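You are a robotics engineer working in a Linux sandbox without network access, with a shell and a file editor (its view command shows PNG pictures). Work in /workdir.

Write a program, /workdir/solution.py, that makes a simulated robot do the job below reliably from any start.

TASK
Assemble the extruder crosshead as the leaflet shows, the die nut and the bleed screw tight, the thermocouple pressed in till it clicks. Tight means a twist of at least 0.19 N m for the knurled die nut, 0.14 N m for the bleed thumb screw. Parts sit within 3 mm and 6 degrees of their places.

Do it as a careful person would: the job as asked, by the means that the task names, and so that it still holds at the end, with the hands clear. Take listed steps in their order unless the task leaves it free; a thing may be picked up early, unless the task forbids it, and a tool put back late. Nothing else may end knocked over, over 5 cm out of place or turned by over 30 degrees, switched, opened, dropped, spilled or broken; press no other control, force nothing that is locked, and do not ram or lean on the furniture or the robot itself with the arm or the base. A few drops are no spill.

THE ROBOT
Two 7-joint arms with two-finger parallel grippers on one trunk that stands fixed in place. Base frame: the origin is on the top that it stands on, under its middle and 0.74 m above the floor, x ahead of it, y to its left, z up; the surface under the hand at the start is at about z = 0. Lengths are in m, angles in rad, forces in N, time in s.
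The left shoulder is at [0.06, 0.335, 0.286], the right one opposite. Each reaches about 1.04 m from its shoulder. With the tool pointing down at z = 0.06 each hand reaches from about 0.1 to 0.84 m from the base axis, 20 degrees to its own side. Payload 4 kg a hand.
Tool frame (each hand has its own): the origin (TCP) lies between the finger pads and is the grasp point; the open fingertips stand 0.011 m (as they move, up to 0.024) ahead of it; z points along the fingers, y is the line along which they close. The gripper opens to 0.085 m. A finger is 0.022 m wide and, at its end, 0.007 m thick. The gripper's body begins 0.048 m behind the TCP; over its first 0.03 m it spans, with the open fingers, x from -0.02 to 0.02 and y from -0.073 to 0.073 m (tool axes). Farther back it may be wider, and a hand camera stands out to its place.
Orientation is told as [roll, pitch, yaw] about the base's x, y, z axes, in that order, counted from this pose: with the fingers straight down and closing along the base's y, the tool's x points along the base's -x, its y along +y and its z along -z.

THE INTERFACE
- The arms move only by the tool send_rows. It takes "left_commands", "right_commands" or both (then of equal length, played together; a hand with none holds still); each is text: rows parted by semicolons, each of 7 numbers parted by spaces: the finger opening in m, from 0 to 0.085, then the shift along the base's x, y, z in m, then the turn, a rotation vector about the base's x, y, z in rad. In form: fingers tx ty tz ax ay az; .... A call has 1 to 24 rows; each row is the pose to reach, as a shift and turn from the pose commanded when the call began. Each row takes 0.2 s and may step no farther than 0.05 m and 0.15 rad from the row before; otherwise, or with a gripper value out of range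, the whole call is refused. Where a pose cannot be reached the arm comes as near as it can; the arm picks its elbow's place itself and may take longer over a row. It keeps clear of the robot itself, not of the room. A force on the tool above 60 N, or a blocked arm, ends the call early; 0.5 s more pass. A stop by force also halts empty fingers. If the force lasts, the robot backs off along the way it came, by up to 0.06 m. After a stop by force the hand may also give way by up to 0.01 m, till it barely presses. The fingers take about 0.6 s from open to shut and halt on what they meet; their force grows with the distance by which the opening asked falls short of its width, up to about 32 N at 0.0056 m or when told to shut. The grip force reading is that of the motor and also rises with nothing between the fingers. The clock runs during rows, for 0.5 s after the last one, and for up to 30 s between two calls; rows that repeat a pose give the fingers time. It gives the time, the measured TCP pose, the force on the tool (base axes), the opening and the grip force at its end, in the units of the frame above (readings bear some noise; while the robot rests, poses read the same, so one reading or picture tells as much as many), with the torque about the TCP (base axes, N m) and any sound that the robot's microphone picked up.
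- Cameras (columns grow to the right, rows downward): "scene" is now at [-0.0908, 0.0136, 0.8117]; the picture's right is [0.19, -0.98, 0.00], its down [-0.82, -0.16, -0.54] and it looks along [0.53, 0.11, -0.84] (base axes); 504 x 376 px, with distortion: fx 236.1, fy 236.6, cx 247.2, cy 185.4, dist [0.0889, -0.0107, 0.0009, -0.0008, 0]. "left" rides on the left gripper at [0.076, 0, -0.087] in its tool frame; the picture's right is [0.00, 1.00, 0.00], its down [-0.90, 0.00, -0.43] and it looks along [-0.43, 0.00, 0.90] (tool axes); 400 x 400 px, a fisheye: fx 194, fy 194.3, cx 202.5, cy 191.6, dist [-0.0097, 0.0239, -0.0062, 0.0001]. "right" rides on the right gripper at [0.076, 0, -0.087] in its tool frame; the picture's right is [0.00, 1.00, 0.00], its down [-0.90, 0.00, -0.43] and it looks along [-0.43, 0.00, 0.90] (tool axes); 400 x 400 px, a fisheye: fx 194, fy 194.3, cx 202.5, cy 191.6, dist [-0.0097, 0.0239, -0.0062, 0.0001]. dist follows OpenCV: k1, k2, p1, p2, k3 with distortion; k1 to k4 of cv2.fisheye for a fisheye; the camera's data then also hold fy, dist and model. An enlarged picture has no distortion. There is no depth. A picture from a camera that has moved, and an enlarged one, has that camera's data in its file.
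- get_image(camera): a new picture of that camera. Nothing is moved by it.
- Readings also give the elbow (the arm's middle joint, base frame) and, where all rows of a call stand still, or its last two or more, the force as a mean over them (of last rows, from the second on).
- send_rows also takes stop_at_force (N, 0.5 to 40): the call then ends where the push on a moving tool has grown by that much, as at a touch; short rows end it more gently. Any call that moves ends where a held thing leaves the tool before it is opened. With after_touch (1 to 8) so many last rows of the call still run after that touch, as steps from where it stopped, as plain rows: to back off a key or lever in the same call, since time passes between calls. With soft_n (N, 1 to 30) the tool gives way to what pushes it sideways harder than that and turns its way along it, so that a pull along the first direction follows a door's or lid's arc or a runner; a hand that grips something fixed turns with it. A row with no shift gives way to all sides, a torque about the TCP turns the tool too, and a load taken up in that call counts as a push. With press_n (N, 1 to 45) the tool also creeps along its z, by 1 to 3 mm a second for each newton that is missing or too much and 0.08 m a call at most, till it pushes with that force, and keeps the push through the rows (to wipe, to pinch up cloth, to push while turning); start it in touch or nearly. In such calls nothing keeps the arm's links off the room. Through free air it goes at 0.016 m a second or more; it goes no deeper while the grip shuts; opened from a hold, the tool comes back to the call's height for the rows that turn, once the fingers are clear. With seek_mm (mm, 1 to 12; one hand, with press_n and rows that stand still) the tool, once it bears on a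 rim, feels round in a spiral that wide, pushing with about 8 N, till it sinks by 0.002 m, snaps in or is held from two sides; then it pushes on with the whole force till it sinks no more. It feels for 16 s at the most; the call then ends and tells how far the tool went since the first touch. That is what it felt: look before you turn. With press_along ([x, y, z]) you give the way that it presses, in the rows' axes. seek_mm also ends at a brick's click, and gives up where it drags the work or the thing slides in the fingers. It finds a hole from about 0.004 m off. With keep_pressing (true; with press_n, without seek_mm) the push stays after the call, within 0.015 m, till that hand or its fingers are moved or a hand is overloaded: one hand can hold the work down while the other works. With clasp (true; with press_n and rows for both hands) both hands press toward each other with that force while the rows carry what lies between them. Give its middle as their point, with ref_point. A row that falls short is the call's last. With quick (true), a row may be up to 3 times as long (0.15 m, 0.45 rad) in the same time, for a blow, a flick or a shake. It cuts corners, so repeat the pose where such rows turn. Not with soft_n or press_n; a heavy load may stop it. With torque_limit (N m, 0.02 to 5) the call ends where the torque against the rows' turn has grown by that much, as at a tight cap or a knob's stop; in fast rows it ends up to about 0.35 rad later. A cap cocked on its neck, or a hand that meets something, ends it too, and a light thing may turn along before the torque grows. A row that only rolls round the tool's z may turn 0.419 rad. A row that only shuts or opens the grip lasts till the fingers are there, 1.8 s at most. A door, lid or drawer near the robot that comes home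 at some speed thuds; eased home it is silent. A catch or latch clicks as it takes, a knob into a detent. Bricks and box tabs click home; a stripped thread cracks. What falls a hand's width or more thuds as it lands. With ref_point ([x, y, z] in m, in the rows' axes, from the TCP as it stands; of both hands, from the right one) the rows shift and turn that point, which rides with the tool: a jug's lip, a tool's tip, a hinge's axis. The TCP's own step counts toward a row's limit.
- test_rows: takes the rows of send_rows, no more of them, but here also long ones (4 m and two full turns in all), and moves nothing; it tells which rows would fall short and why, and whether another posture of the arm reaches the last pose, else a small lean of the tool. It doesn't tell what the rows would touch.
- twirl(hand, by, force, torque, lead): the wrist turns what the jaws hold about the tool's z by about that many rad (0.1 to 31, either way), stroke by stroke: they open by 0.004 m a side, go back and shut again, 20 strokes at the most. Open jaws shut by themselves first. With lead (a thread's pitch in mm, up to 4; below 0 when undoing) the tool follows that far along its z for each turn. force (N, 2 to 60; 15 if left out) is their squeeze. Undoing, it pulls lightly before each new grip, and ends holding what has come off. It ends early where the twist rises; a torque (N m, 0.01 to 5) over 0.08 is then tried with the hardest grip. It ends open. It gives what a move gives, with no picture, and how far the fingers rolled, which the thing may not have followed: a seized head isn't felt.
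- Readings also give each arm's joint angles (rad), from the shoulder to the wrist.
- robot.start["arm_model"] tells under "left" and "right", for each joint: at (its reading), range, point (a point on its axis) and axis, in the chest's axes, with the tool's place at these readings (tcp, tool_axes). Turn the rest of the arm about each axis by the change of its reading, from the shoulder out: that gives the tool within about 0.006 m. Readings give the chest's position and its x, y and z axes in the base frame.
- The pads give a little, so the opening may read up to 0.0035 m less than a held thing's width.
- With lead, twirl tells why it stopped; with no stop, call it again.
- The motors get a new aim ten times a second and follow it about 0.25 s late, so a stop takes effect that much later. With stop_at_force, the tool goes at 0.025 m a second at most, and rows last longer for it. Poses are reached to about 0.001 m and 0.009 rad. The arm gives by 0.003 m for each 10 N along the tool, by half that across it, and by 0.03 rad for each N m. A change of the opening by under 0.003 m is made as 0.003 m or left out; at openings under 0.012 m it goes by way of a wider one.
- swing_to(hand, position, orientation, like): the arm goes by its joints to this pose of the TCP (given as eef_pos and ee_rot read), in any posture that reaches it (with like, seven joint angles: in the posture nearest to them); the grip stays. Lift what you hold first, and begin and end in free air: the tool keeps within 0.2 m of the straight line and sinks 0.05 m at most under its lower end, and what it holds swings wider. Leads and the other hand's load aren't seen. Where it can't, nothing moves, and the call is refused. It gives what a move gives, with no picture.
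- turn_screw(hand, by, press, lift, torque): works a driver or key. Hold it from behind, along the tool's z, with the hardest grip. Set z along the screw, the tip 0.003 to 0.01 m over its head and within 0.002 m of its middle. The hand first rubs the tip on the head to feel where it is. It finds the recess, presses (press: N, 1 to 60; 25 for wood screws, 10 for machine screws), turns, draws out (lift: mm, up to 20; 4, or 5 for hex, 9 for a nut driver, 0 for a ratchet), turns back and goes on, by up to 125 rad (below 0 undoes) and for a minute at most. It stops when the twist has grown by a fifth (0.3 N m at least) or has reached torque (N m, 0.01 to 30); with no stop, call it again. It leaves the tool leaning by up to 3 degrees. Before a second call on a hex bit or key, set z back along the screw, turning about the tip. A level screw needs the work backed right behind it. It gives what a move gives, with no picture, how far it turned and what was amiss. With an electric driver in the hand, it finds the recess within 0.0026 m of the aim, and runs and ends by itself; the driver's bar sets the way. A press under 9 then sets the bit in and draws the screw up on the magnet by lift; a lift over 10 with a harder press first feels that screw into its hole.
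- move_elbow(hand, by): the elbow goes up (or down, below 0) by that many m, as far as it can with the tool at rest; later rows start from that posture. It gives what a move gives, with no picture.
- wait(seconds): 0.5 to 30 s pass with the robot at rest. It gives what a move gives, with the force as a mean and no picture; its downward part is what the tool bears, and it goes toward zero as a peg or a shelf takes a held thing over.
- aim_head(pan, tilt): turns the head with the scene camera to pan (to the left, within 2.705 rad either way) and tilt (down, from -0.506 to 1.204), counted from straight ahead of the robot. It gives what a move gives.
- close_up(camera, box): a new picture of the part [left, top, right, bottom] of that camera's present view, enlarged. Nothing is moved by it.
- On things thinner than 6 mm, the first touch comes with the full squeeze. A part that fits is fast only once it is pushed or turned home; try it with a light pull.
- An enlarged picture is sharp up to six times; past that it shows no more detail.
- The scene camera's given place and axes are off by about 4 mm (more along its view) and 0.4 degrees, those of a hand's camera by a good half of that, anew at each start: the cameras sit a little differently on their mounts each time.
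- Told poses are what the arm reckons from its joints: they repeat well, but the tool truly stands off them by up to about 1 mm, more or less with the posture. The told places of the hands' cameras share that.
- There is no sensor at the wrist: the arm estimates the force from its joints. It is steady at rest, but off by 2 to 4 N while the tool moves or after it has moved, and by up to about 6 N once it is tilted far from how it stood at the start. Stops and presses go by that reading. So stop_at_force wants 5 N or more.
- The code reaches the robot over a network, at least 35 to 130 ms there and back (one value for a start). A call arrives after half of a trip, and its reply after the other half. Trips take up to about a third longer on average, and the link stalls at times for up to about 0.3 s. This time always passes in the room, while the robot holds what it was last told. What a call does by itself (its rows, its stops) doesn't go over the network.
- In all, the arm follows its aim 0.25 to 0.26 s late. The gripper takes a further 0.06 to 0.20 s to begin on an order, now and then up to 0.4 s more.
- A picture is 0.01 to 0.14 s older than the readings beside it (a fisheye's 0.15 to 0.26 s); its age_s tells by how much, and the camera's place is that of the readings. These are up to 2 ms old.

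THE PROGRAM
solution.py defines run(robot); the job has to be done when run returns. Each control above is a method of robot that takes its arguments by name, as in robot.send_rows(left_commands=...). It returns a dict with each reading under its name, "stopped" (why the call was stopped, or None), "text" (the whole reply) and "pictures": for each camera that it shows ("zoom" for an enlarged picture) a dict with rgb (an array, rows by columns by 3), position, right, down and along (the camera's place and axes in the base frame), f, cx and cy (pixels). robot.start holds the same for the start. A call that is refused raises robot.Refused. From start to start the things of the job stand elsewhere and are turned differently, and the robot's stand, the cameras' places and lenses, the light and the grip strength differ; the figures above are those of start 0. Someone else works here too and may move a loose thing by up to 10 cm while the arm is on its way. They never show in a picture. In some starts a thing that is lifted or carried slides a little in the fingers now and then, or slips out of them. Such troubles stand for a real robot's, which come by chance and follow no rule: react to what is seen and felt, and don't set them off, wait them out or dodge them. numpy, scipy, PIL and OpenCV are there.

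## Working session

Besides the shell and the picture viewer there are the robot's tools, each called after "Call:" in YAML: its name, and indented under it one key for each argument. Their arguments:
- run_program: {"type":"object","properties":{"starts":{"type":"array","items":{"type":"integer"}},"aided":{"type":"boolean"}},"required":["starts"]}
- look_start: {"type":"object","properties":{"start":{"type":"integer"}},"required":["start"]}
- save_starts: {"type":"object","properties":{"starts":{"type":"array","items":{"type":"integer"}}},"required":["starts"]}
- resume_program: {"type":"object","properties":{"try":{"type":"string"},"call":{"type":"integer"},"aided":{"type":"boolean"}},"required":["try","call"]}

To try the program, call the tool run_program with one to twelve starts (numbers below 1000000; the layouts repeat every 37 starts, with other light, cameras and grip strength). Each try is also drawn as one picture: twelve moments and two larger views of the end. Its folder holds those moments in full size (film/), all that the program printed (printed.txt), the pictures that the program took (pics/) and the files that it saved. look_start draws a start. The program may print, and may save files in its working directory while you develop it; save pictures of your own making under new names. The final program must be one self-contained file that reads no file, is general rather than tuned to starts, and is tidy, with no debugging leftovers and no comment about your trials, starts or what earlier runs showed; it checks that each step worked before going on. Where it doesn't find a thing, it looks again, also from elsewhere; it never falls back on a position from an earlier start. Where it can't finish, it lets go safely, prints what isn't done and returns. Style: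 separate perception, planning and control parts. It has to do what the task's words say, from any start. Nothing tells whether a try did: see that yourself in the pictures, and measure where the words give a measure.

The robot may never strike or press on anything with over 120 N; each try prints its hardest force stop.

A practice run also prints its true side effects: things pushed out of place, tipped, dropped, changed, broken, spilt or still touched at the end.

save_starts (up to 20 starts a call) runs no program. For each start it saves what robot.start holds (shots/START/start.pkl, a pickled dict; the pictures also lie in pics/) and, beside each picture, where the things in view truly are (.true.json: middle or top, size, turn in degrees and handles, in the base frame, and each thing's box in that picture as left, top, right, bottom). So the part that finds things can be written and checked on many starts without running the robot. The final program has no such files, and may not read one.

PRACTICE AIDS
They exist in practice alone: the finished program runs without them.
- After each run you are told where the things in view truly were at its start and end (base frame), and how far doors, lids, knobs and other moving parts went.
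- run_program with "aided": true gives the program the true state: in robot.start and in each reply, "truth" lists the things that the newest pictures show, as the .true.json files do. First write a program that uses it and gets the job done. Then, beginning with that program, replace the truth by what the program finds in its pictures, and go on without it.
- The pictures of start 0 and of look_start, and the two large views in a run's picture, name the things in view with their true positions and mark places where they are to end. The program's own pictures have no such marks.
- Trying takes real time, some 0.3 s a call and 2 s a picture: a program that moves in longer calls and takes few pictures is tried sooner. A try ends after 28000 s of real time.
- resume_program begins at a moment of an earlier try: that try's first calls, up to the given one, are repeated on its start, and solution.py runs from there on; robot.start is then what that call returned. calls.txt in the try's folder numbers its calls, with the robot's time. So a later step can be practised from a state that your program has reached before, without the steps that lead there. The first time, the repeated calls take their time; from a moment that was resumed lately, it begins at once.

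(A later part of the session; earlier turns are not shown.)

```bash
cd /workdir; cat src/p7_control.py
```

```text
# ======================================================================================
# Control: the robot's moves and readings
# ======================================================================================

class Rig:
    """The robot's controls, with its latest readings."""

    def __init__(self, robot):
        self.robot, self.readings = robot, dict(robot.start)
        self.lenses = dict(robot.start["pictures"])
        self.arms = {hand: Arm(robot.start["arm_model"][hand], np.array(robot.start["chest position"]))
                     for hand in HANDS}
        self.asked = {hand: WIDEST for hand in HANDS}
        self.mounts = {camera: np.eye(4) for camera in self.lenses}
        self.clicks = 0     # how many have been heard

    def call(self, name, **arguments):
        try:
            reply = getattr(self.robot, name)(**arguments)
        except self.robot.Refused as refusal:
            raise Refusal(f"{name} was refused: {refusal}") from refusal
        self.readings.update(reply)
        self.clicks += any(line.startswith("heard") and ("snap" in line or "click" in line)
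                           for line in reply["text"].splitlines())
        return reply

    @property
    def joints(self):
        return {hand: np.array(self.readings[f"{hand}_joint angles"]) for hand in HANDS}

    def tool(self, hand):
        axes = Rotation.from_euler("xyz", self.readings[f"{hand}_ee_rot"]).as_matrix() @ FINGERS_DOWN
        return frame(self.readings[f"{hand}_eef_pos"], axes)

    def width(self, hand):
        return self.readings[f"{hand}_width"]

    def bodies(self):
        """The robot as it stands."""
        arms = (self.arms[hand].bodies(self.joints[hand], self.width(hand), self.tool(hand)) for hand in HANDS)
        return [TRUNK, *chain(*arms)]

    def send(self, hand, steps, **options):
        """Sends rows, given as shifts and turns, with the opening last asked."""
        rows = "; ".join(" ".join(f"{value:.5f}" for value in (self.asked[hand], *step)) for step in steps)
        return self.call("send_rows", **{f"{hand}_commands": rows}, **options)

    def move(self, hand, *poses, stride=0.025, rest=0, **options):
        """Takes the tool straight through the poses, then rests for so many rows."""
        path = [self.tool(hand)]
        for pose in poses:
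            start, change = path[-1], change_between(path[-1], pose)
            count = int(max(np.linalg.norm(change[:3]) / stride, np.linalg.norm(change[3:]) / 0.13)) + 1
            path += [changed(start, change * (k + 1) / count) for k in range(count)]
        path += path[-1:] * rest
        for k in range(0, len(path) - 1, 24):
            reply = self.send(hand, [change_between(path[k], pose) for pose in path[k + 1:k + 25]], **options)
            if reply["stopped"]:
                break
        return reply

    def glide(self, hand, *poses, near=8 * MM, **options):
        """A move through free air, which has to end near its aim."""
        stopped = self.move(hand, *poses, **options)["stopped"]
        if stopped:
            raise Trouble(f"the {hand} hand was stopped: {stopped}")
        if not alike(self.tool(hand), poses[-1], near, 10 * near):
            raise Trouble(f"the {hand} hand fell short of its aim")

    def stay(self, hand, rows, **options):
        return self.send(hand, np.zeros((rows, 6)), **options)

    def fingers(self, hand, opening):
        self.asked[hand] = opening
        self.stay(hand, 2)

    def twirl(self, hand, **arguments):
        reply = self.call("twirl", hand=hand, **arguments)
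        self.asked[hand] = min(self.width(hand), WIDEST)
        return reply

    def swing(self, hand, joints):
        """Takes the arm straight through its joints to a posture; whether the robot agreed to."""
        pose = self.arms[hand].tool_pose(joints)
        angles = Rotation.from_matrix(pose[:3, :3] @ FINGERS_DOWN).as_euler("xyz")
        try:
            reply = self.call("swing_to", hand=hand, position=pose[:3, 3].tolist(), orientation=angles.tolist(),
                              like=joints.tolist())
        except Refusal:
            return False
        if reply["stopped"]:
            raise Trouble(f"the {hand} arm was stopped on its way: {reply['stopped']}")
        return True

    def camera(self, name):
        """A view with that camera's lens and its present place, but no fresh picture."""
        view = View(self.lenses[name], self.mounts[name], self.bodies())
        if name in HANDS:
            view.pose = self.tool(name) @ HAND_CAMERA @ self.mounts[name]
        return view

    def aim_head(self, target):
        """Turns the head toward a point, and gives its whole view."""
        x, y, z = target - self.camera("scene").eye
        self.call("aim_head", pan=float(np.arctan2(y, x)), tilt=float(min(np.arctan2(-z, np.hypot(x, y)), 1.2)))
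        self.call("wait", seconds=0.5)
        self.lenses["scene"] = self.call("get_image", camera="scene")["pictures"]["scene"]
        return self.camera("scene")

    def close_up(self, name, target, span):
        """An enlarged picture that is about `span` wide at the target."""
        camera = self.camera(name)
        half = np.clip(span / camera.pixel_size(target) / 2, camera.size[0] / 12, camera.size[0] / 3)
        half = half * camera.size / camera.size[0]
        middle = np.clip(camera.project(target), half, camera.size - half)
        box = np.r_[middle - half, middle + half].round().astype(int).tolist()
        return View(self.call("close_up", camera=name, box=box)["pictures"]["zoom"], self.mounts[name], camera.robot)


class Pilot:
    """Takes the arms from place to place along planned routes."""

    def __init__(self, rig, planner):
        self.rig, self.planner = rig, planner
        self.at_work = HANDS[0]     # the hand that was last sent somewhere

    def travel(self, hand, goal, load=()):
        """Brings an arm into a posture; `load` are points of what it holds, in the tool frame."""
        rig, arm = self.rig, self.rig.arms[hand]
        points = np.vstack([hand_points(round(rig.width(hand) / MM)), *load])
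        lowest = placed(rig.tool(hand), points)[:, 2].min()
        if lowest < TALLEST:
            rig.glide(hand, shifted(rig.tool(hand), (TALLEST + 0.03 - lowest) * EZ))
        for _ in range(4):
            start = rig.joints[hand]
            if np.abs(goal - start).max() < 0.3 and alike(arm.tool_pose(goal), arm.tool_pose(start), 0.025, 0.05):
                return
            route = self.planner.space(hand, rig.joints[other(hand)]).route(start, goal, points)
            if not route:
                self.planner.dead_ends[hand] += [start, goal]
                raise Trouble(f"the {hand} arm has no clear way")
            for posture in (piece for a, b in zip([start, *route], route) for piece in arm.strides(a, b)):
                if not self.swing(hand, posture):
                    break
        raise Trouble(f"the {hand} arm does not take the posture planned for it")

    def swing(self, hand, posture):
        """Takes an arm straight through its joints; whether it came near the posture. A swing that the
        robot refuses is halved, and a short one is driven in rows."""
        rig, start = self.rig, self.rig.joints[hand]
        if not rig.swing(hand, posture):
            if np.abs(posture - start).max() > 0.35:
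                return self.swing(hand, (start + posture) / 2) and self.swing(hand, posture)
            rig.glide(hand, *map(rig.arms[hand].tool_pose, ((start + posture) / 2, posture)), near=0.02)
        return np.abs(posture - rig.joints[hand]).max() < 0.3

    def park(self, *hands):
        for hand in hands:
            self.travel(hand, self.planner.parked(hand, self.rig.joints))

    def go_to(self, hand, posture, tool, opening, load=()):
        """Brings a hand to rest at a tool pose and opening, with the other arm out of the way."""
        self.park(other(hand))
        self.at_work = hand
        self.travel(hand, posture, load)
        self.rig.asked[hand] = opening
        self.rig.glide(hand, tool, rest=3)

    @contextmanager
    def down_at(self, hand, stop):
        """However the work at a stop ends, the hand goes back up as high as its hover."""
        try:
            yield
        except Trouble:
            self.planner.shunned.append(stop.tool)
            raise
        finally:
            self.rise(hand, stop)

    def rise(self, hand, stop):
        for _ in range(3):
            tool = self.rig.tool(hand)
            height = (stop.hover - tool)[:3, 3] @ stop.way
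            steps = (shifted(tool, share * height * stop.way) for share in (0.05, 0.15, 1))
            if not self.rig.move(hand, *steps, rest=2)["stopped"]:
                return
        raise Trouble(f"the {hand} hand does not come up freely")


# ======================================================================================
# Control: handling the parts
# ======================================================================================

OVER_HEAD = 22 * MM * EZ    # from the grip on a screw or nut to where the pads are clear of it
LANDINGS = 9                # how often a part is tried at its seat before it is gripped anew


@dataclass(eq=False)
class Hold:
    """A part in a hand."""
    hand: str
    kind: Kind
    grip: Grip

    def part(self, tool):
        return Part(self.kind.shape, tool @ inverse(self.grip.pose), self.kind, quality=1.0)


class Handler:
    """Takes parts up, sets them down, and fits and fastens them, by sight and by touch."""

    def __init__(self, rig, pilot, planner, scene):
        self.rig, self.pilot, self.planner, self.scene, self.hold = rig, pilot, planner, scene, None

    def take(self, part, leg):
        """Grips a loose part and lifts it to the hover."""
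        rig, hand, grip = self.rig, leg.hand, leg.grip
        part, pick = self.approach(part, leg)
        with self.pilot.down_at(hand, pick):
            rig.glide(hand, shifted(pick.tool, 0.045 * pick.way), rest=2)
            tool = grip.tool_at(self.pinpoint(hand, part), pick.tool)
            rig.move(hand, shifted(tool, 0.035 * pick.way), tool, stop_at_force=10)
            if not alike(tool, rig.tool(hand), 2.5 * MM, 0.1):
                raise Trouble(f"the fingers met something on their way to the {part.kind.name}")
            rig.fingers(hand, 0)
            width = rig.width(hand)
            if not (3 * MM if grip.rough else grip.width - 2.5 * MM) < width < grip.width + 2.5 * MM:
                self.scene.disown(part)
                rig.fingers(hand, grip.opening(TAKING_GAP) * MM)
                raise Trouble(f"the fingers shut to {width / MM:.1f} mm on the {part.kind.name}")
            self.scene.loose.remove(part)
            self.hold = Hold(hand, part.kind, grip)

    def approach(self, part, leg):
        """Brings the open hand over a part; gives the part as it is seen from there, and the stop for it."""
        rig, hand, opening = self.rig, leg.hand, leg.grip.opening(TAKING_GAP) * MM
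        self.pilot.go_to(hand, leg.pick.joints, leg.pick.hover, opening)
        part = self.scene.sighted(rig.close_up(hand, part.middle, 0.3), part)
        station = replace(self.planner.at_part(part, rig.joints), leeway=MM)
        picks = station.handiest(hand, leg.grip, rig.joints[hand], 4)
        if not picks:
            raise Trouble(f"the {part.kind.name} lies otherwise than it seemed from afar")
        self.pilot.go_to(hand, picks[0].joints, picks[0].hover, opening)
        return part, picks[0]

    def pinpoint(self, hand, part):
        """A part as it is measured from just over it; it has to be where it was thought to be."""
        found, support = self.scene.measure(self.rig.close_up(hand, part.middle, 0.04 + 2 * part.shape.radius), part)
        if support < 0.3:
            self.scene.disown(part)
            raise Trouble(f"the {part.kind.name} is not where it was thought to be")
        if not found.resembles(part, 5 * MM):
            self.scene.exchange(part, found)
            raise Trouble(f"the {part.kind.name} lies otherwise than it seemed")
        return found

    def holding(self):
        """Whether the part that was taken is still between the fingers."""
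        if self.hold and self.rig.width(self.hold.hand) < 2 * MM:
            self.hold = None
        return bool(self.hold)

    def regard(self):
        """Measures how the held part sits in the fingers; gives the view and the part."""
        rig, hold = self.rig, self.hold
        if not self.holding():
            raise Trouble("the part has slipped out of the fingers")
        tool = rig.tool(hold.hand)
        part = hold.part(tool)
        view = rig.close_up(hold.hand, (part.middle + part.pose[:3, 3]) / 2, 0.1 + 1.5 * part.shape.radius)
        part, support = measure_held(view, part, tool, hold.grip.width, self.scene.fixed())
        if support < 0.25:
            raise Trouble(f"the {hold.kind.name} does not sit in the fingers as it was taken")
        hold.grip = Grip(inverse(part.pose) @ tool, hold.grip.width)
        return view, part

    def carry_to(self, station):
        """Brings the held part to the hover of a station, and gives the stop there."""
        hand, kind, grip = self.hold.hand, self.hold.kind, self.hold.grip
        stops = replace(station, leeway=3 * MM).handiest(hand, grip, self.rig.joints[hand])
        if not stops:
            raise Trouble(f"the {kind.name} cannot be put down as it sits in the fingers")
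        self.pilot.go_to(hand, stops[0].joints, stops[0].hover, 0, local(grip.pose, kind.shape.skin(6 * MM)))
        return stops[0]

    def release(self):
        self.rig.fingers(self.hold.hand, self.hold.grip.opening(LEAVING_GAP) * MM)
        self.hold = None

    def set_down(self, station):
        """Leaves the held part at a rest on the bench."""
        rig, hold = self.rig, self.hold
        stop = self.carry_to(station)
        if not hold.grip.rough:
            with suppress(Trouble):
                self.regard()
                if not alike(hold.grip.tool_at(station.part, stop.tool), stop.tool, 0.02, 0.1):
                    stop = self.carry_to(station)
        if not self.holding():
            raise Trouble(f"the {hold.kind.name} has slipped out of the fingers")
        with self.pilot.down_at(hold.hand, stop):
            tool = hold.grip.tool_at(station.part, stop.tool)
            if not alike(tool, stop.tool, 0.02, 0.1):
                tool = stop.tool
            rig.glide(hold.hand, shifted(tool, 0.04 * stop.way))
            rig.move(hold.hand, shifted(tool, 5 * MM * stop.way), shifted(tool, -8 * MM * EZ), stop_at_force=6)
            part = hold.part(rig.tool(hold.hand))
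            astray = (part.middle - station.part.middle) * (1, 1, 0)
            self.scene.loose.append(part.moved(shifted(station.part.pose, astray)))
            self.release()

    def put_aside(self):
        """Sets down whatever is still held, on any free place."""
        if self.holding():
            rests = self.planner.at_rests(self.hold.kind, self.planner.spaces(self.rig.joints))
            for rest in sorted(rests, key=lambda rest: rest.leaning(self.hold.grip).min()):
                with suppress(Trouble):
                    self.set_down(rest)
                if not self.holding():
                    return
            self.let_go()

    def let_go(self):
        """Lowers the held part onto whatever is under it, and leaves it there."""
        rig, hold, tool = self.rig, self.hold, self.rig.tool(self.hold.hand)
        rig.move(hold.hand, shifted(tool, -tool[2, 3] * EZ), stop_at_force=6)
        if hold.part(rig.tool(hold.hand)).lowest < TALLEST:
            self.release()
        rig.glide(hold.hand, tool)
        if self.holding():
            raise Trouble(f"the {hold.kind.name} cannot be put down")

    def insert(self, seat, station):
        """Leaves the held part in its seat. Where it meets the rim, it is lifted and tried a little aside."""
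        misses = []
        for _ in range(LANDINGS):
            stop = self.carry_to(station)
            with self.pilot.down_at(self.hold.hand, stop):
                home = self.lower(seat, stop, next_spot(misses, stop.tool[:3, 1]))
                if home is not None:
                    if self.sinks(seat, home):
                        return self.release()
                    misses.append((self.rig.tool(self.hold.hand) - home)[:3, 3] * (1, 1, 0))
        self.planner.shunned.append(stop.tool)
        raise Trouble(f"the {seat.kind.name} does not go in")

    def aim(self, seat):
        """The tool's pose that has the held part at home, as both look from here."""
        view, part = self.regard()
        crosshead = measure_crosshead(view, self.scene.crosshead, [part, *self.scene.fitted.values()])
        return self.hold.grip.tool_at(seat.part(crosshead), self.rig.tool(self.hold.hand))

    def lower(self, seat, stop, aside):
        """Lowers the held part till it bears. Gives the tool's pose that has it at home, or None
        if it has shifted too far in the fingers for this stop."""
        for ups, rest in (((seat.clear + 7,), 2), ((seat.clear + 5, -6), 0)):
            home = self.aim(seat)
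            if not alike(home, stop.tool, 8 * MM, 0.07):
                return None
            poses = (shifted(home, aside + up * MM * EZ) for up in ups)
            self.rig.move(self.hold.hand, *poses, rest=rest, stop_at_force=8)
        return home

    def sinks(self, seat, home):
        """Whether the lowered part has gone in, if need be after a harder push."""
        rig, hand = self.rig, self.hold.hand

        def height():
            if not self.holding():
                raise Trouble("the part has slipped out of the fingers")
            return (rig.tool(hand) - home)[2, 3] / MM - seat.thread

        if height() > 2.5:
            rig.move(hand, shifted(rig.tool(hand), -(height() + 6) * MM * EZ), stop_at_force=14)
        return height() < max(2.5, (seat.mouth - seat.thread) / 4)

    def seated(self, hand, seat):
        """The part at a seat, and its height over home, as a hand's camera shows them."""
        view = self.rig.close_up(hand, seat.part(self.scene.crosshead).middle + 0.01 * EZ, 0.15)
        part, height = self.scene.seated(view, seat)
        if not part:
            raise Trouble(f"the {seat.kind.name} is not to be seen at its seat")
        return part, height

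    def click_in(self, seat):
        """Pushes on a part with shut fingers; whether it clicked."""
        rig, grip, before = self.rig, pushing_grip(seat.kind), self.rig.clicks
        hand, stop, _ = self.planner.from_above(self.scene.fitted[seat], grip, rig.joints)
        self.pilot.go_to(hand, stop.joints, stop.hover, 0)
        tool = grip.tool_at(upright(self.seated(hand, seat)[0]), stop.tool)
        with self.pilot.down_at(hand, stop):
            rig.glide(hand, shifted(tool, 8 * MM * EZ))
            rig.move(hand, shifted(tool, -10 * MM * EZ), stop_at_force=8)
            for force in (seat.push, 1.4 * seat.push, 1.8 * seat.push):
                if rig.clicks == before:
                    rig.stay(hand, 8, press_n=force)
        return rig.clicks > before

    def screw_in(self, seat):
        """Turns a part down its thread for as long as the arm's posture allows; whether it is tight."""
        rig, grip, heights, stalls = self.rig, turning_grip(seat.kind), [], 0
        hand, stop, stroke = self.planner.from_above(self.scene.fitted[seat], grip, rig.joints, STROKES)
        self.pilot.go_to(hand, stop.joints, stop.hover, grip.opening(TAKING_GAP) * MM)
        space = self.planner.space(hand, rig.joints[other(hand)], self.scene.fitted[seat])
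        four_turns = round(4 * np.pi / stroke)
        with self.pilot.down_at(hand, stop):
            rig.glide(hand, shifted(stop.tool, OVER_HEAD), rest=2)
            while True:
                part, height = self.seated(hand, seat)
                heights.append(height)
                tool = grip.tool_at(upright(part), stop.tool)
                if stalls > 1 and height < 2.5 * MM:
                    return True
                if stalls > 1 or (len(heights) > four_turns and heights[-1 - four_turns] - height < MM):
                    self.unscrew(hand, seat, tool, height, stroke)
                    raise Trouble(f"the {seat.kind.name} stays {height / MM:.1f} mm above its seat")
                if not space.rolls(rig.joints[hand], shifted(tool, OVER_HEAD), stroke, 8 * MM)[0]:
                    return False
                rolled, stalled = self.turn_once(hand, seat, tool, stroke)
                stalls = stalled * (1 + stalls * (rolled < 0.3))

    def turn_once(self, hand, seat, tool, stroke):
        """One stroke of the wrist, from over a part and back there; how far it rolled, and whether it
        stalled. A stroke below zero undoes the part."""
        rig, wound = self.rig, tool @ frame(axes=turn(EZ, -stroke))
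        rig.glide(hand, shifted(wound, OVER_HEAD))
        rig.move(hand, wound, stop_at_force=10)
        if not alike(wound, rig.tool(hand), 4 * MM, 0.1):
            raise Trouble(f"the fingers met something on their way to the {seat.kind.name}")
        twist, lead = (seat.twist, seat.lead) if stroke > 0 else (1.5 * seat.twist, -seat.lead)
        reply = rig.twirl(hand, by=float(2 * stroke), force=15, torque=twist, lead=lead)
        if stroke < 0:
            rig.fingers(hand, turning_grip(seat.kind).opening(TAKING_GAP) * MM)
        rig.glide(hand, shifted(rig.tool(hand), OVER_HEAD), shifted(tool, OVER_HEAD), rest=1)
        return reply["fingers rolled"], "twist" in (reply["stopped"] or "")

    def unscrew(self, hand, seat, tool, height, stroke):
        """Backs a part off its thread, and counts it as loose again."""
        left = max(seat.thread - height / MM, 0)
        for risen in np.arange(0, left + seat.lead, seat.lead * stroke / np.pi):
            self.turn_once(hand, seat, shifted(tool, min(risen, left) * MM * EZ), -stroke)
        self.scene.loose.append(self.seated(hand, seat)[0])
        del self.scene.fitted[seat]
```

```bash
cd /workdir; cat src/p4_scene.py src/p8_lookout.py
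```

```text
# ======================================================================================
# Perception: the scene as it is known
# ======================================================================================

GRAZING = 0.42  # the sine of the flattest sight line along which parts are told apart


def plainly_shows(view, points):
    """Whether points lie well inside a picture, and are seen steeply enough from above."""
    return view.shows(view.project(points), 12) & (unit(points - view.eye)[..., 2] < -GRAZING)


def calibrate(crosshead, views):
    """The crosshead and the mounts of the hands' cameras that best explain how it appears in lists of
    views by hand. Each arm may stand a little off its readings."""
    middle, sights = frame(0.05 * EZ), []
    for hand, view in ((hand, view) for hand in views for view in views[hand]):
        rough = settle(view, crosshead, [], 4, 2.5 * MM, 0.03).body
        body, support = fit_body(view, rough, [], (5 * MM,) * 3 + (0.006, 0.006, 0.015), (4, 3, 2, 1, 0.5))
        sights += [(hand, view.told, inverse(view.told) @ body.pose @ middle)] * int(support > 0.5)
    if len(sights) < 2:
        raise Trouble("the crosshead does not look as expected")
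    spread = np.array([0.05, 0.05, 0.1] + 2 * (3 * [2.2 * MM] + 3 * [0.003] + 3 * [0.8 * MM]))
    sureness = np.array([0.3 * MM, 0.3 * MM, 0.6 * MM, 0.004, 0.004, 0.002])

    def unpack(x):
        x = x * spread
        return nudged(crosshead.pose, np.r_[x[:2], 0, 0, 0, x[2]]), dict(zip(HANDS, x[3:].reshape(2, 9)))

    def misfits(x):
        pose, errors = unpack(x)
        cameras = (shifted(nudged(told, errors[hand][:6]), errors[hand][6:]) for hand, told, _ in sights)
        changes = [change_between(sight[2], inverse(camera) @ pose @ middle) for sight, camera in zip(sights, cameras)]
        return np.r_[(changes / sureness).ravel(), x]

    pose, errors = unpack(least_squares(misfits, np.zeros(len(spread)), loss="soft_l1").x)
    return crosshead.moved(pose), {hand: nudged(np.eye(4), errors[hand][:6]) for hand in HANDS}


def head_mount(view, bodies):
    """The mount of the head's camera, from one view of the crosshead and the rack."""
    shift = settle(view, bodies[0], [], 0, 2 * MM, 0.03).body.middle - bodies[0].middle
    x, _ = fit_edges(lambda x: [(view, nudged(view.told, x), body) for body in bodies], [4 * MM] * 3 + [0.007] * 3,
                     reaches=(4, 3, 2, 1), start=np.r_[-shift @ view.told[:3, :3], 0, 0, 0])
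    return nudged(np.eye(4), x)


class Scene:
    """The bench with all that has been found on it, and the cells of it that were seen."""

    def __init__(self, crosshead):
        self.crosshead, self.leaflet, self.loose, self.fitted = crosshead, None, [], {}
        self.mistaken = []  # the parts that were not there when a hand came for them
        self.cells = ground(np.arange(-0.61, 0.62, 0.02), np.arange(-0.32, 0.47, 0.02), 0).reshape(-1, 3)
        self.seen, self.levels = np.zeros(len(self.cells), bool), LOW_LEVELS

    @property
    def rack(self):
        return Body(RACK, self.crosshead.pose @ RACK_PLACE)

    @property
    def wall(self):
        return Body(WALL, self.crosshead.pose)

    def fixed(self):
        return [self.crosshead, self.rack, *self.fitted.values()]

    def things(self, without=None):
        return [body for body in (*self.fixed(), *self.loose) if body is not without]

    def bulky(self):
        return [self.wall, self.leaflet or Body(LEAFLET_ZONE, self.crosshead.pose)]

    def screens(self, without=None):
        return [*self.things(without), *self.bulky()]

    def places(self):
        return placed(self.crosshead.pose, self.cells)

    def remoteness(self):
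        """How far each cell is from the crosshead, counted in half widths of the bench's working area."""
        return np.hypot(self.cells[:, 0] / 0.5, self.cells[:, 1] / 0.28)

    def inset(self, points):
        """How far inside the bench's edge each point lies."""
        return (MAT.half - np.abs(local(self.crosshead.pose @ MAT.pose, points)))[..., :2].min(-1)

    def sunk(self, part, bodies=None):
        """How deep a part reaches into some bodies, by default the fixed ones."""
        return -Obstacles(bodies or self.fixed()).distance(part.skin(4 * MM), 0.01).min()

    def clashes(self, part):
        """Whether a part takes up the place of a known one."""
        return any(np.linalg.norm(known.middle - part.middle) < 0.01 or self.sunk(part, [known]) > 3 * MM
                   for known in self.loose if level_distance(known.middle, part.middle) < 0.09)

    def supports(self, part, slack):
        """Whether there is something to bear a part, or a hole to stand in, within some distance."""
        if part.lowest < part.floor - MM:
            holes = placed(self.rack.pose, np.array(RACK_HOLES) * MM)
            return min(level_distance(hole, part.middle) for hole in holes) < slack + 6 * MM
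        under = np.array([(*part.middle[:2], part.floor - MM)])
        return not part.floor or Obstacles([self.crosshead, self.rack]).distance(under, slack)[0] < slack

    def barred(self):
        """Bodies that fill the spaces where no loose part gets to."""
        return [self.wall, *([Body(BEHIND_LEAFLET, self.leaflet.pose)] if self.leaflet else [])]

    def plausible(self, part, robot):
        """Whether a part could rest where it is, given the robot's bodies."""
        if sum(part.resembles(mistake, 0.015) for mistake in self.mistaken) > 1:
            return False
        solid = [] if part.lowest < part.floor - MM else self.fixed()
        return self.supports(part, 3 * MM) and self.sunk(part, [*solid, *robot, *self.barred()]) < 7 * MM

    def found(self, kind):
        """The loose parts that are the likeliest to be of a kind."""
        parts = sorted((part for part in self.loose if part.kind is kind), key=lambda part: -part.quality)
        return parts[:kind.count - [seat.kind for seat in self.fitted].count(kind)]

    def surplus(self, kind):
        """How many more parts of a kind seem to be there than the job has."""
        return [thing.kind for thing in (*self.loose, *self.fitted)].count(kind) - kind.count

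    def missing(self):
        return [kind for kind in KINDS if self.surplus(kind) < 0]

    def forget_doubtful(self):
        """Forgets the parts among which one must be mistaken."""
        self.loose = [part for part in self.loose if self.surplus(part.kind) <= 0]

    def disown(self, part):
        """Forgets a part that proved not to be there; after the second time it is not believed in again."""
        self.loose.remove(part)
        self.mistaken.append(part)

    def exchange(self, old, new):
        self.loose = [new if part is old else part for part in self.loose]
        return new

    def update(self, view):
        """Checks the known parts against an enlarged picture, and adds those that it newly shows."""
        renamed = []
        for part in [part for part in self.loose if plainly_shows(view, part.middle)]:
            match = refined(view, part, self.screens(part), 0, 8 * MM)
            if match.in_sight > 0.7 and match.quality < min(0.25, part.quality / 3):
                self.loose.remove(part)
            elif match.in_sight > 0.8 and view.pixel_size(part.middle) < 0.7 * part.grain:
                self.loose.remove(part)
                renamed.append(match.body)
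        self.add_parts(view)
        self.loose += [part for part in renamed if not self.clashes(part)]
        self.seen |= self.clear_in(view)

    def add_parts(self, view):
        """Looks for a part in each blob that nothing known explains."""
        sight = view.pose[:3, 2]
        rays = view.rays(max(1.0, 1.5 * MM / view.pixel_size(view.eye - sight * view.eye[2] / min(sight[2], -0.3))))
        points = view.eye - rays * view.eye[2] / np.minimum(rays[..., 2:], -0.05)
        patch = Patch(view, view.eye + 0.02 * rays, self.screens())
        strange = (patch.plain < 2) & patch.open & (self.inset(points) > 0.02) & (rays[..., 2] < -GRAZING)
        strange &= view.eye[2] + patch.depths * rays[..., 2] < (np.max(self.levels) + 2) * MM
        for _ in range(30):
            depth = cv2.distanceTransform(np.pad(np.uint8(strange), 1), cv2.DIST_L2, 3)[1:-1, 1:-1]
            seed = np.unravel_index(depth.argmax(), depth.shape)
            if depth[seed] < 2.5:
                return
            part = self.part_on(view, rays[seed])
            explained = part and widened(looks_of(part, view.eye, rays)[1] >= 0, 2)
            if part:
                self.loose.append(part)
            if not (part and (explained & strange).any()):
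                blobs = cv2.connectedComponents(np.uint8(strange))[1]
                explained = (blobs == blobs[seed]) & (np.linalg.norm(points - points[seed], axis=2) < 0.05)
            strange &= ~explained

    def matches_on(self, view, ray, kinds, screens):
        """The parts of some kinds that could lie on a sight line, the best match first."""
        levels = [[part for part in hypotheses(view.eye, ray, kinds, *np.array(level) * MM)
                   if self.supports(part, 0.02)] for level in self.levels]
        return identify(view, levels, screens, lambda part: self.plausible(part, view.robot))

    def part_on(self, view, ray):
        """The part that lies on a sight line, if there is one; a kind that is missing is the likelier."""
        matches = self.matches_on(view, ray, KINDS, self.screens())
        matches.sort(key=lambda match: -match.score * (1 if self.surplus(match.body.kind) < 0 else 0.75))
        for match in matches[:2]:
            least = 0.35 if self.surplus(match.body.kind) < 0 else 0.6
            if match.quality > least and match.score > 100 and match.in_sight > 0.6 and not self.clashes(match.body):
                return replace(match.body, grain=view.pixel_size(match.body.middle), quality=match.quality)
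        return None

    def clear_in(self, view):
        """For each cell, whether a part on it would stand clear in a view."""
        spots = self.places()[:, None] + np.array([0.002, 0.03, 0.065])[:, None] * EZ
        clear = plainly_shows(view, spots).all(1)
        for body, level in product((*view.robot, *self.bulky(), self.crosshead), range(3)):
            spot = spots[clear, level]
            clear[clear] = ~body.hides(view.eye + 1.15 * (spot - view.eye) if body.shape.printed else spot, view.eye)
        return clear

    def measure(self, view, part):
        """A loose part fitted to its edges in a close view, and the share of them that was found.
        It counts as lying in another rest if that suits its colours and shows more of its edges."""
        others = self.things(part)
        same = refined(view, part, others, 12, 8 * MM)
        rivals = [match.body for match in self.matches_on(view, unit(part.middle - view.eye), [part.kind], others)
                  if match.score > 0.65 * same.score and angle_between(match.body.axis, part.axis) > 0.3]
        fits = [measure_resting(view, guess, others) for guess in (part, same.body, *rivals)]
        merits = [evidence(view, fit[0], others) * (1.1 if k < 2 else 1) for k, fit in enumerate(fits)]
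        found, support = fits[np.argmax(merits)]
        found = replace(found, grain=min(part.grain, view.pixel_size(part.middle)), quality=part.quality)
        if self.sunk(found, others) < -2 * MM:
            return found, support
        leaning = fit_body(view, found, others, (3 * MM,) * 3 + (0.25,) * 3, (3, 3, 2, 2, 1.5, 1, 1, 0.5, 0.3))
        return leaning if leaning[1] > support + 0.12 else (found, support)

    def sighted(self, view, part):
        """A loose part as it is found again, and measured, in a hand's view of its surroundings."""
        self.update(view)
        found = min((found for found in self.loose if found.kind is part.kind), default=None,
                    key=lambda found: level_distance(found.middle, part.middle))
        if not found or level_distance(found.middle, part.middle) > 0.04:
            raise Trouble(f"the {part.kind.name} is no longer where it was")
        measured, support = self.measure(view, found)
        return self.exchange(found, measured if support > 0.3 else found)

    def seated(self, view, seat, least=0.35):
        """The part at a seat and its height over home, if a close view shows at least this share of its edges."""
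        others = [part for place, part in self.fitted.items() if place is not seat]
        crosshead = measure_crosshead(view, self.crosshead, [seat.part(self.crosshead), *others])
        home = seat.part(crosshead)
        part, support = measure_seated(view, home, [crosshead, *others], (seat.clear + 3) * MM)
        return (part, (part.pose - home.pose)[2, 3]) if support > least else (None, np.inf)


def measure_resting(view, part, screens):
    """A part that stands or lies freely, fitted to its edges, and the share of them that was found."""
    sway = 0.003 if abs(part.axis[2]) > 0.999 else 0.03
    return fit_body(view, part, screens, (3 * MM, 3 * MM, 0.5 * MM, sway, sway, 0.1))


def likeliest(view, body, screens, poses, reluctance=0):
    """A body at whichever of some nearby poses suits a view's edges best; with some reluctance, those
    that are farther off count for less."""
    agreement = Outline(view, body, screens, 0).agreement(poses, 0.6 * MM)
    distances = np.linalg.norm((poses - body.pose)[:, :3, 3], axis=1)
    return body.moved(poses[(agreement - reluctance * agreement.max() * distances).argmax()])


def slides(axes, reach):
    """A grid of shifts along two axes."""
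    return np.array(list(product(np.arange(-reach, reach, 0.7 * MM), repeat=2))) @ axes.T


def measure_held(view, part, tool, width, screens):
    """A held part fitted to its edges, and the share of them that was found. It counts as having slid
    or turned between the pads only if that fits clearly better. Edges next to the pads are too dark to use."""
    screens = [*screens, Body(hand_shape(round(width / MM) - 4), tool)]
    pads = placed(tool, (tip_reach(width) - 6 * MM) * EZ)

    def fitted(guess, play, sway):
        spread = (play, 0.7 * MM, play, 0.03, sway, 0.015)
        return fit_body(view, guess, screens, spread, about=frame(guess.middle, tool[:3, :3]))

    def slid(guess, sway):
        poses = shifted(guess.pose, slides(tool[:3, [0, 2]], 14 * MM))
        return fitted(likeliest(view, guess, screens, poses, 20), 1.5 * MM, sway)

    def turns(axis, degrees):
        return (part.moved(turned(part.pose, turn(axis, angle), pads)) for angle in np.radians(degrees))

    askew = max((fitted(guess, 0.5 * MM, 0.004) for guess in turns(tool[:3, 0], (-3, 3))), key=lambda fit: fit[1])
    kept, moved = fitted(part, 0.5 * MM, 0.004), slid(part, 0.004)
    kept = askew if askew[1] > kept[1] + 0.05 else kept
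    doubt = 0.06 + 0.24 * min(np.linalg.norm(moved[0].middle - part.middle) / (5 * MM), 1) ** 2
    best = moved if moved[1] > kept[1] + doubt else kept
    if best[1] > 0.6:
        return best
    swings = turns(tool[:3, 1], range(-60, 61, 6) if part.kind.weight > 1.5 else range(-18, 19, 6))
    hung = max((slid(guess, 0.06) for guess in swings), key=lambda fit: evidence(view, fit[0], screens))
    return hung if hung[1] > 0.67 and evidence(view, hung[0], screens) > 2 * evidence(view, best[0], screens) else best


def measure_crosshead(view, crosshead, screens):
    """The crosshead as it appears from one posture of the arm, whose readings are a little off."""
    guess = likeliest(view, crosshead, screens, shifted(crosshead.pose, slides(view.pose[:3, :2], 7 * MM)), 15)
    return fit_body(view, guess, screens, (MM, MM, MM, 0.002, 0.002, 0.004), (2, 1, 0.5))[0]


def measure_seated(view, part, screens, highest):
    """A part fitted to its edges anywhere between its seat and some height over it, and the share of
    them that was found. It counts as standing high, or cocked, only if that fits clearly better."""
    rises = np.arange(0, highest, 0.7 * MM)[:, None] * EZ

    def fitted(poses, play, sway):
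        guess = likeliest(view, part, screens, poses)
        return fit_body(view, guess, screens, (play, play, 2 * MM, sway, sway, 0.01), (1.5, 1, 0.5, 0.3), guess.pose)

    home, high = (fitted(shifted(part.pose, shifts), 0.4 * MM, 0.015) for shifts in (rises[:1], rises))
    best = high if high[1] > home[1] + 0.05 else home
    if best[1] > 0.65:
        return best
    tilts = (turn((np.cos(way), np.sin(way), 0), angle) @ part.pose[:3, :3]
             for way in np.radians(range(0, 360, 20)) for angle in (0.12, 0.18, 0.24, 0.3))
    cocked = fitted(np.concatenate([frame(part.pose[:3, 3] + rises[::2], axes) for axes in tilts]), 1.5 * MM, 0.05)
    return cocked if cocked[1] > max(best[1] + 0.2, 0.6) else best


# ======================================================================================
# The job: looking over the bench
# ======================================================================================

def find_bench(rig):
    """The scene with the crosshead roughly placed; the head looks round if it is not in view."""
    view = rig.camera("scene")
    for target in ((0.3, 0, 0), (0.3, 0.3, 0), (0.3, -0.3, 0), (0.7, 0, 0), None):
        crosshead = find_crosshead(view)
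        if crosshead:
            return Scene(crosshead)
        if target:
            view = rig.aim_head(np.array(target))
    raise Trouble("the crosshead is not to be seen")


class Lookout:
    """Takes the pictures that keep the scene up to date."""

    def __init__(self, rig, pilot, planner, scene):
        self.rig, self.pilot, self.planner, self.scene = rig, pilot, planner, scene

    def begin(self):
        """Places the leaflet and the crosshead, and with the crosshead finds how the cameras sit."""
        rig, scene = self.rig, self.scene
        self.pilot.park(*HANDS)
        self.place_leaflet(rig.aim_head(scene.crosshead.middle))
        views = {hand: list(self.views_round(hand, scene.crosshead.middle, 0.26, 0.28)) for hand in HANDS}
        scene.crosshead, mounts = calibrate(scene.crosshead, views)
        self.pilot.park(*HANDS)
        view = rig.close_up("scene", (scene.crosshead.middle + scene.rack.middle) / 2, 0.7)
        rig.mounts.update(mounts, scene=head_mount(view, [scene.crosshead, scene.rack]))

    def place_leaflet(self, view):
        scene = self.scene
        near = scene.leaflet.pose if scene.leaflet else scene.crosshead.pose @ frame((0, 0.29, 0))
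        match = find_leaflet(view, near, [scene.crosshead, scene.rack, scene.wall])
        if match.quality > 0.5:
            scene.leaflet = match.body

    def views_round(self, hand, target, distance, span):
        """Close-ups of a place from up to three sides."""
        views = []
        for _ in range(3):
            outlooks = (outlook for outlook in self.planner.outlooks(hand, target, distance, self.rig.joints)
                        if all(angle_between(outlook.camera[:3, 0], view.pose[:3, 0]) > 1.5 for view in views))
            if not self.stand_at(hand, outlooks):
                return
            views.append(self.rig.close_up(hand, target, span))
            yield views[-1]

    def stand_at(self, hand, outlooks):
        """Takes a hand to the first of some outlooks that it can get to."""
        for outlook in islice(outlooks, 4):
            with suppress(Trouble):
                self.pilot.go_to(hand, outlook.joints, outlook.camera @ inverse(HAND_CAMERA), WIDEST)
                return True
        return False

    def survey(self):
        """Looks over the bench with the head, until nothing is missing."""
        rig, scene = self.rig, self.scene
        self.pilot.park(*HANDS)
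        self.place_leaflet(rig.aim_head(scene.crosshead.middle))
        todo, scene.seen[:] = scene.clear_in(rig.camera("scene")), False
        places = scene.places()
        while todo.any() and (scene.missing() or scene.remoteness()[todo].min() < 1):
            first = places[todo][scene.remoteness()[todo].argmin()]
            target = places[todo & (np.linalg.norm(places - first, axis=1) < 0.2)].mean(0) + 0.03 * EZ
            scene.update(rig.close_up("scene", target, 0.48))
            todo &= ~scene.seen & (np.linalg.norm(places - first, axis=1) > 0.05)

    def search(self, kinds, looks):
        """Looks with the hands where nothing has looked yet, while one of some kinds is missing."""
        scene, places = self.scene, self.scene.places()
        taken = Obstacles([scene.crosshead, *scene.barred(), *self.planner.stands])
        todo = taken.distance(places + 5 * MM * EZ, 0.01) > 0
        for _ in range(looks):
            todo &= ~scene.seen
            if not todo.any() or not set(kinds) & set(scene.missing()):
                return
            around = np.linalg.norm(places[todo, None] - places[todo], axis=2) < 0.1
            target = places[todo][(around @ np.exp(-scene.remoteness()[todo] ** 4 / 2)).argmax()]
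            self.look_at(target + 0.03 * EZ)
            todo &= np.linalg.norm(places - target, axis=1) > 0.05

    def look_at(self, target):
        """Looks at a place from above with whichever hand is handier."""
        joints = self.rig.joints
        choices = [(hand, list(islice(self.planner.outlooks(hand, target, 0.3, joints), 4))) for hand in HANDS]
        for hand, outlooks in sorted(choices, key=lambda choice: choice[1][0].cost if choice[1] else np.inf):
            if self.stand_at(hand, outlooks):
                return self.scene.update(self.rig.close_up(hand, target, 0.36))

    def look_on_crosshead(self):
        """Looks for loose parts on top of the crosshead, where they are not sought otherwise."""
        self.scene.levels = LOW_LEVELS + HIGH_LEVELS
        self.look_at(self.scene.crosshead.middle + 0.03 * EZ)
        self.scene.levels = LOW_LEVELS

    def find(self, kind):
        """The loose parts of a kind; if none is known, it looks ever more thoroughly."""
        scene = self.scene
        if not scene.found(kind):
            scene.forget_doubtful()
            self.survey()
            self.search([kind], 10)
        if not scene.found(kind):
            self.look_on_crosshead()
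        if not scene.found(kind):
            scene.forget_doubtful()
            scene.mistaken.clear()
            scene.seen[:] = False
            self.search([kind], 25)
        return scene.found(kind)
```

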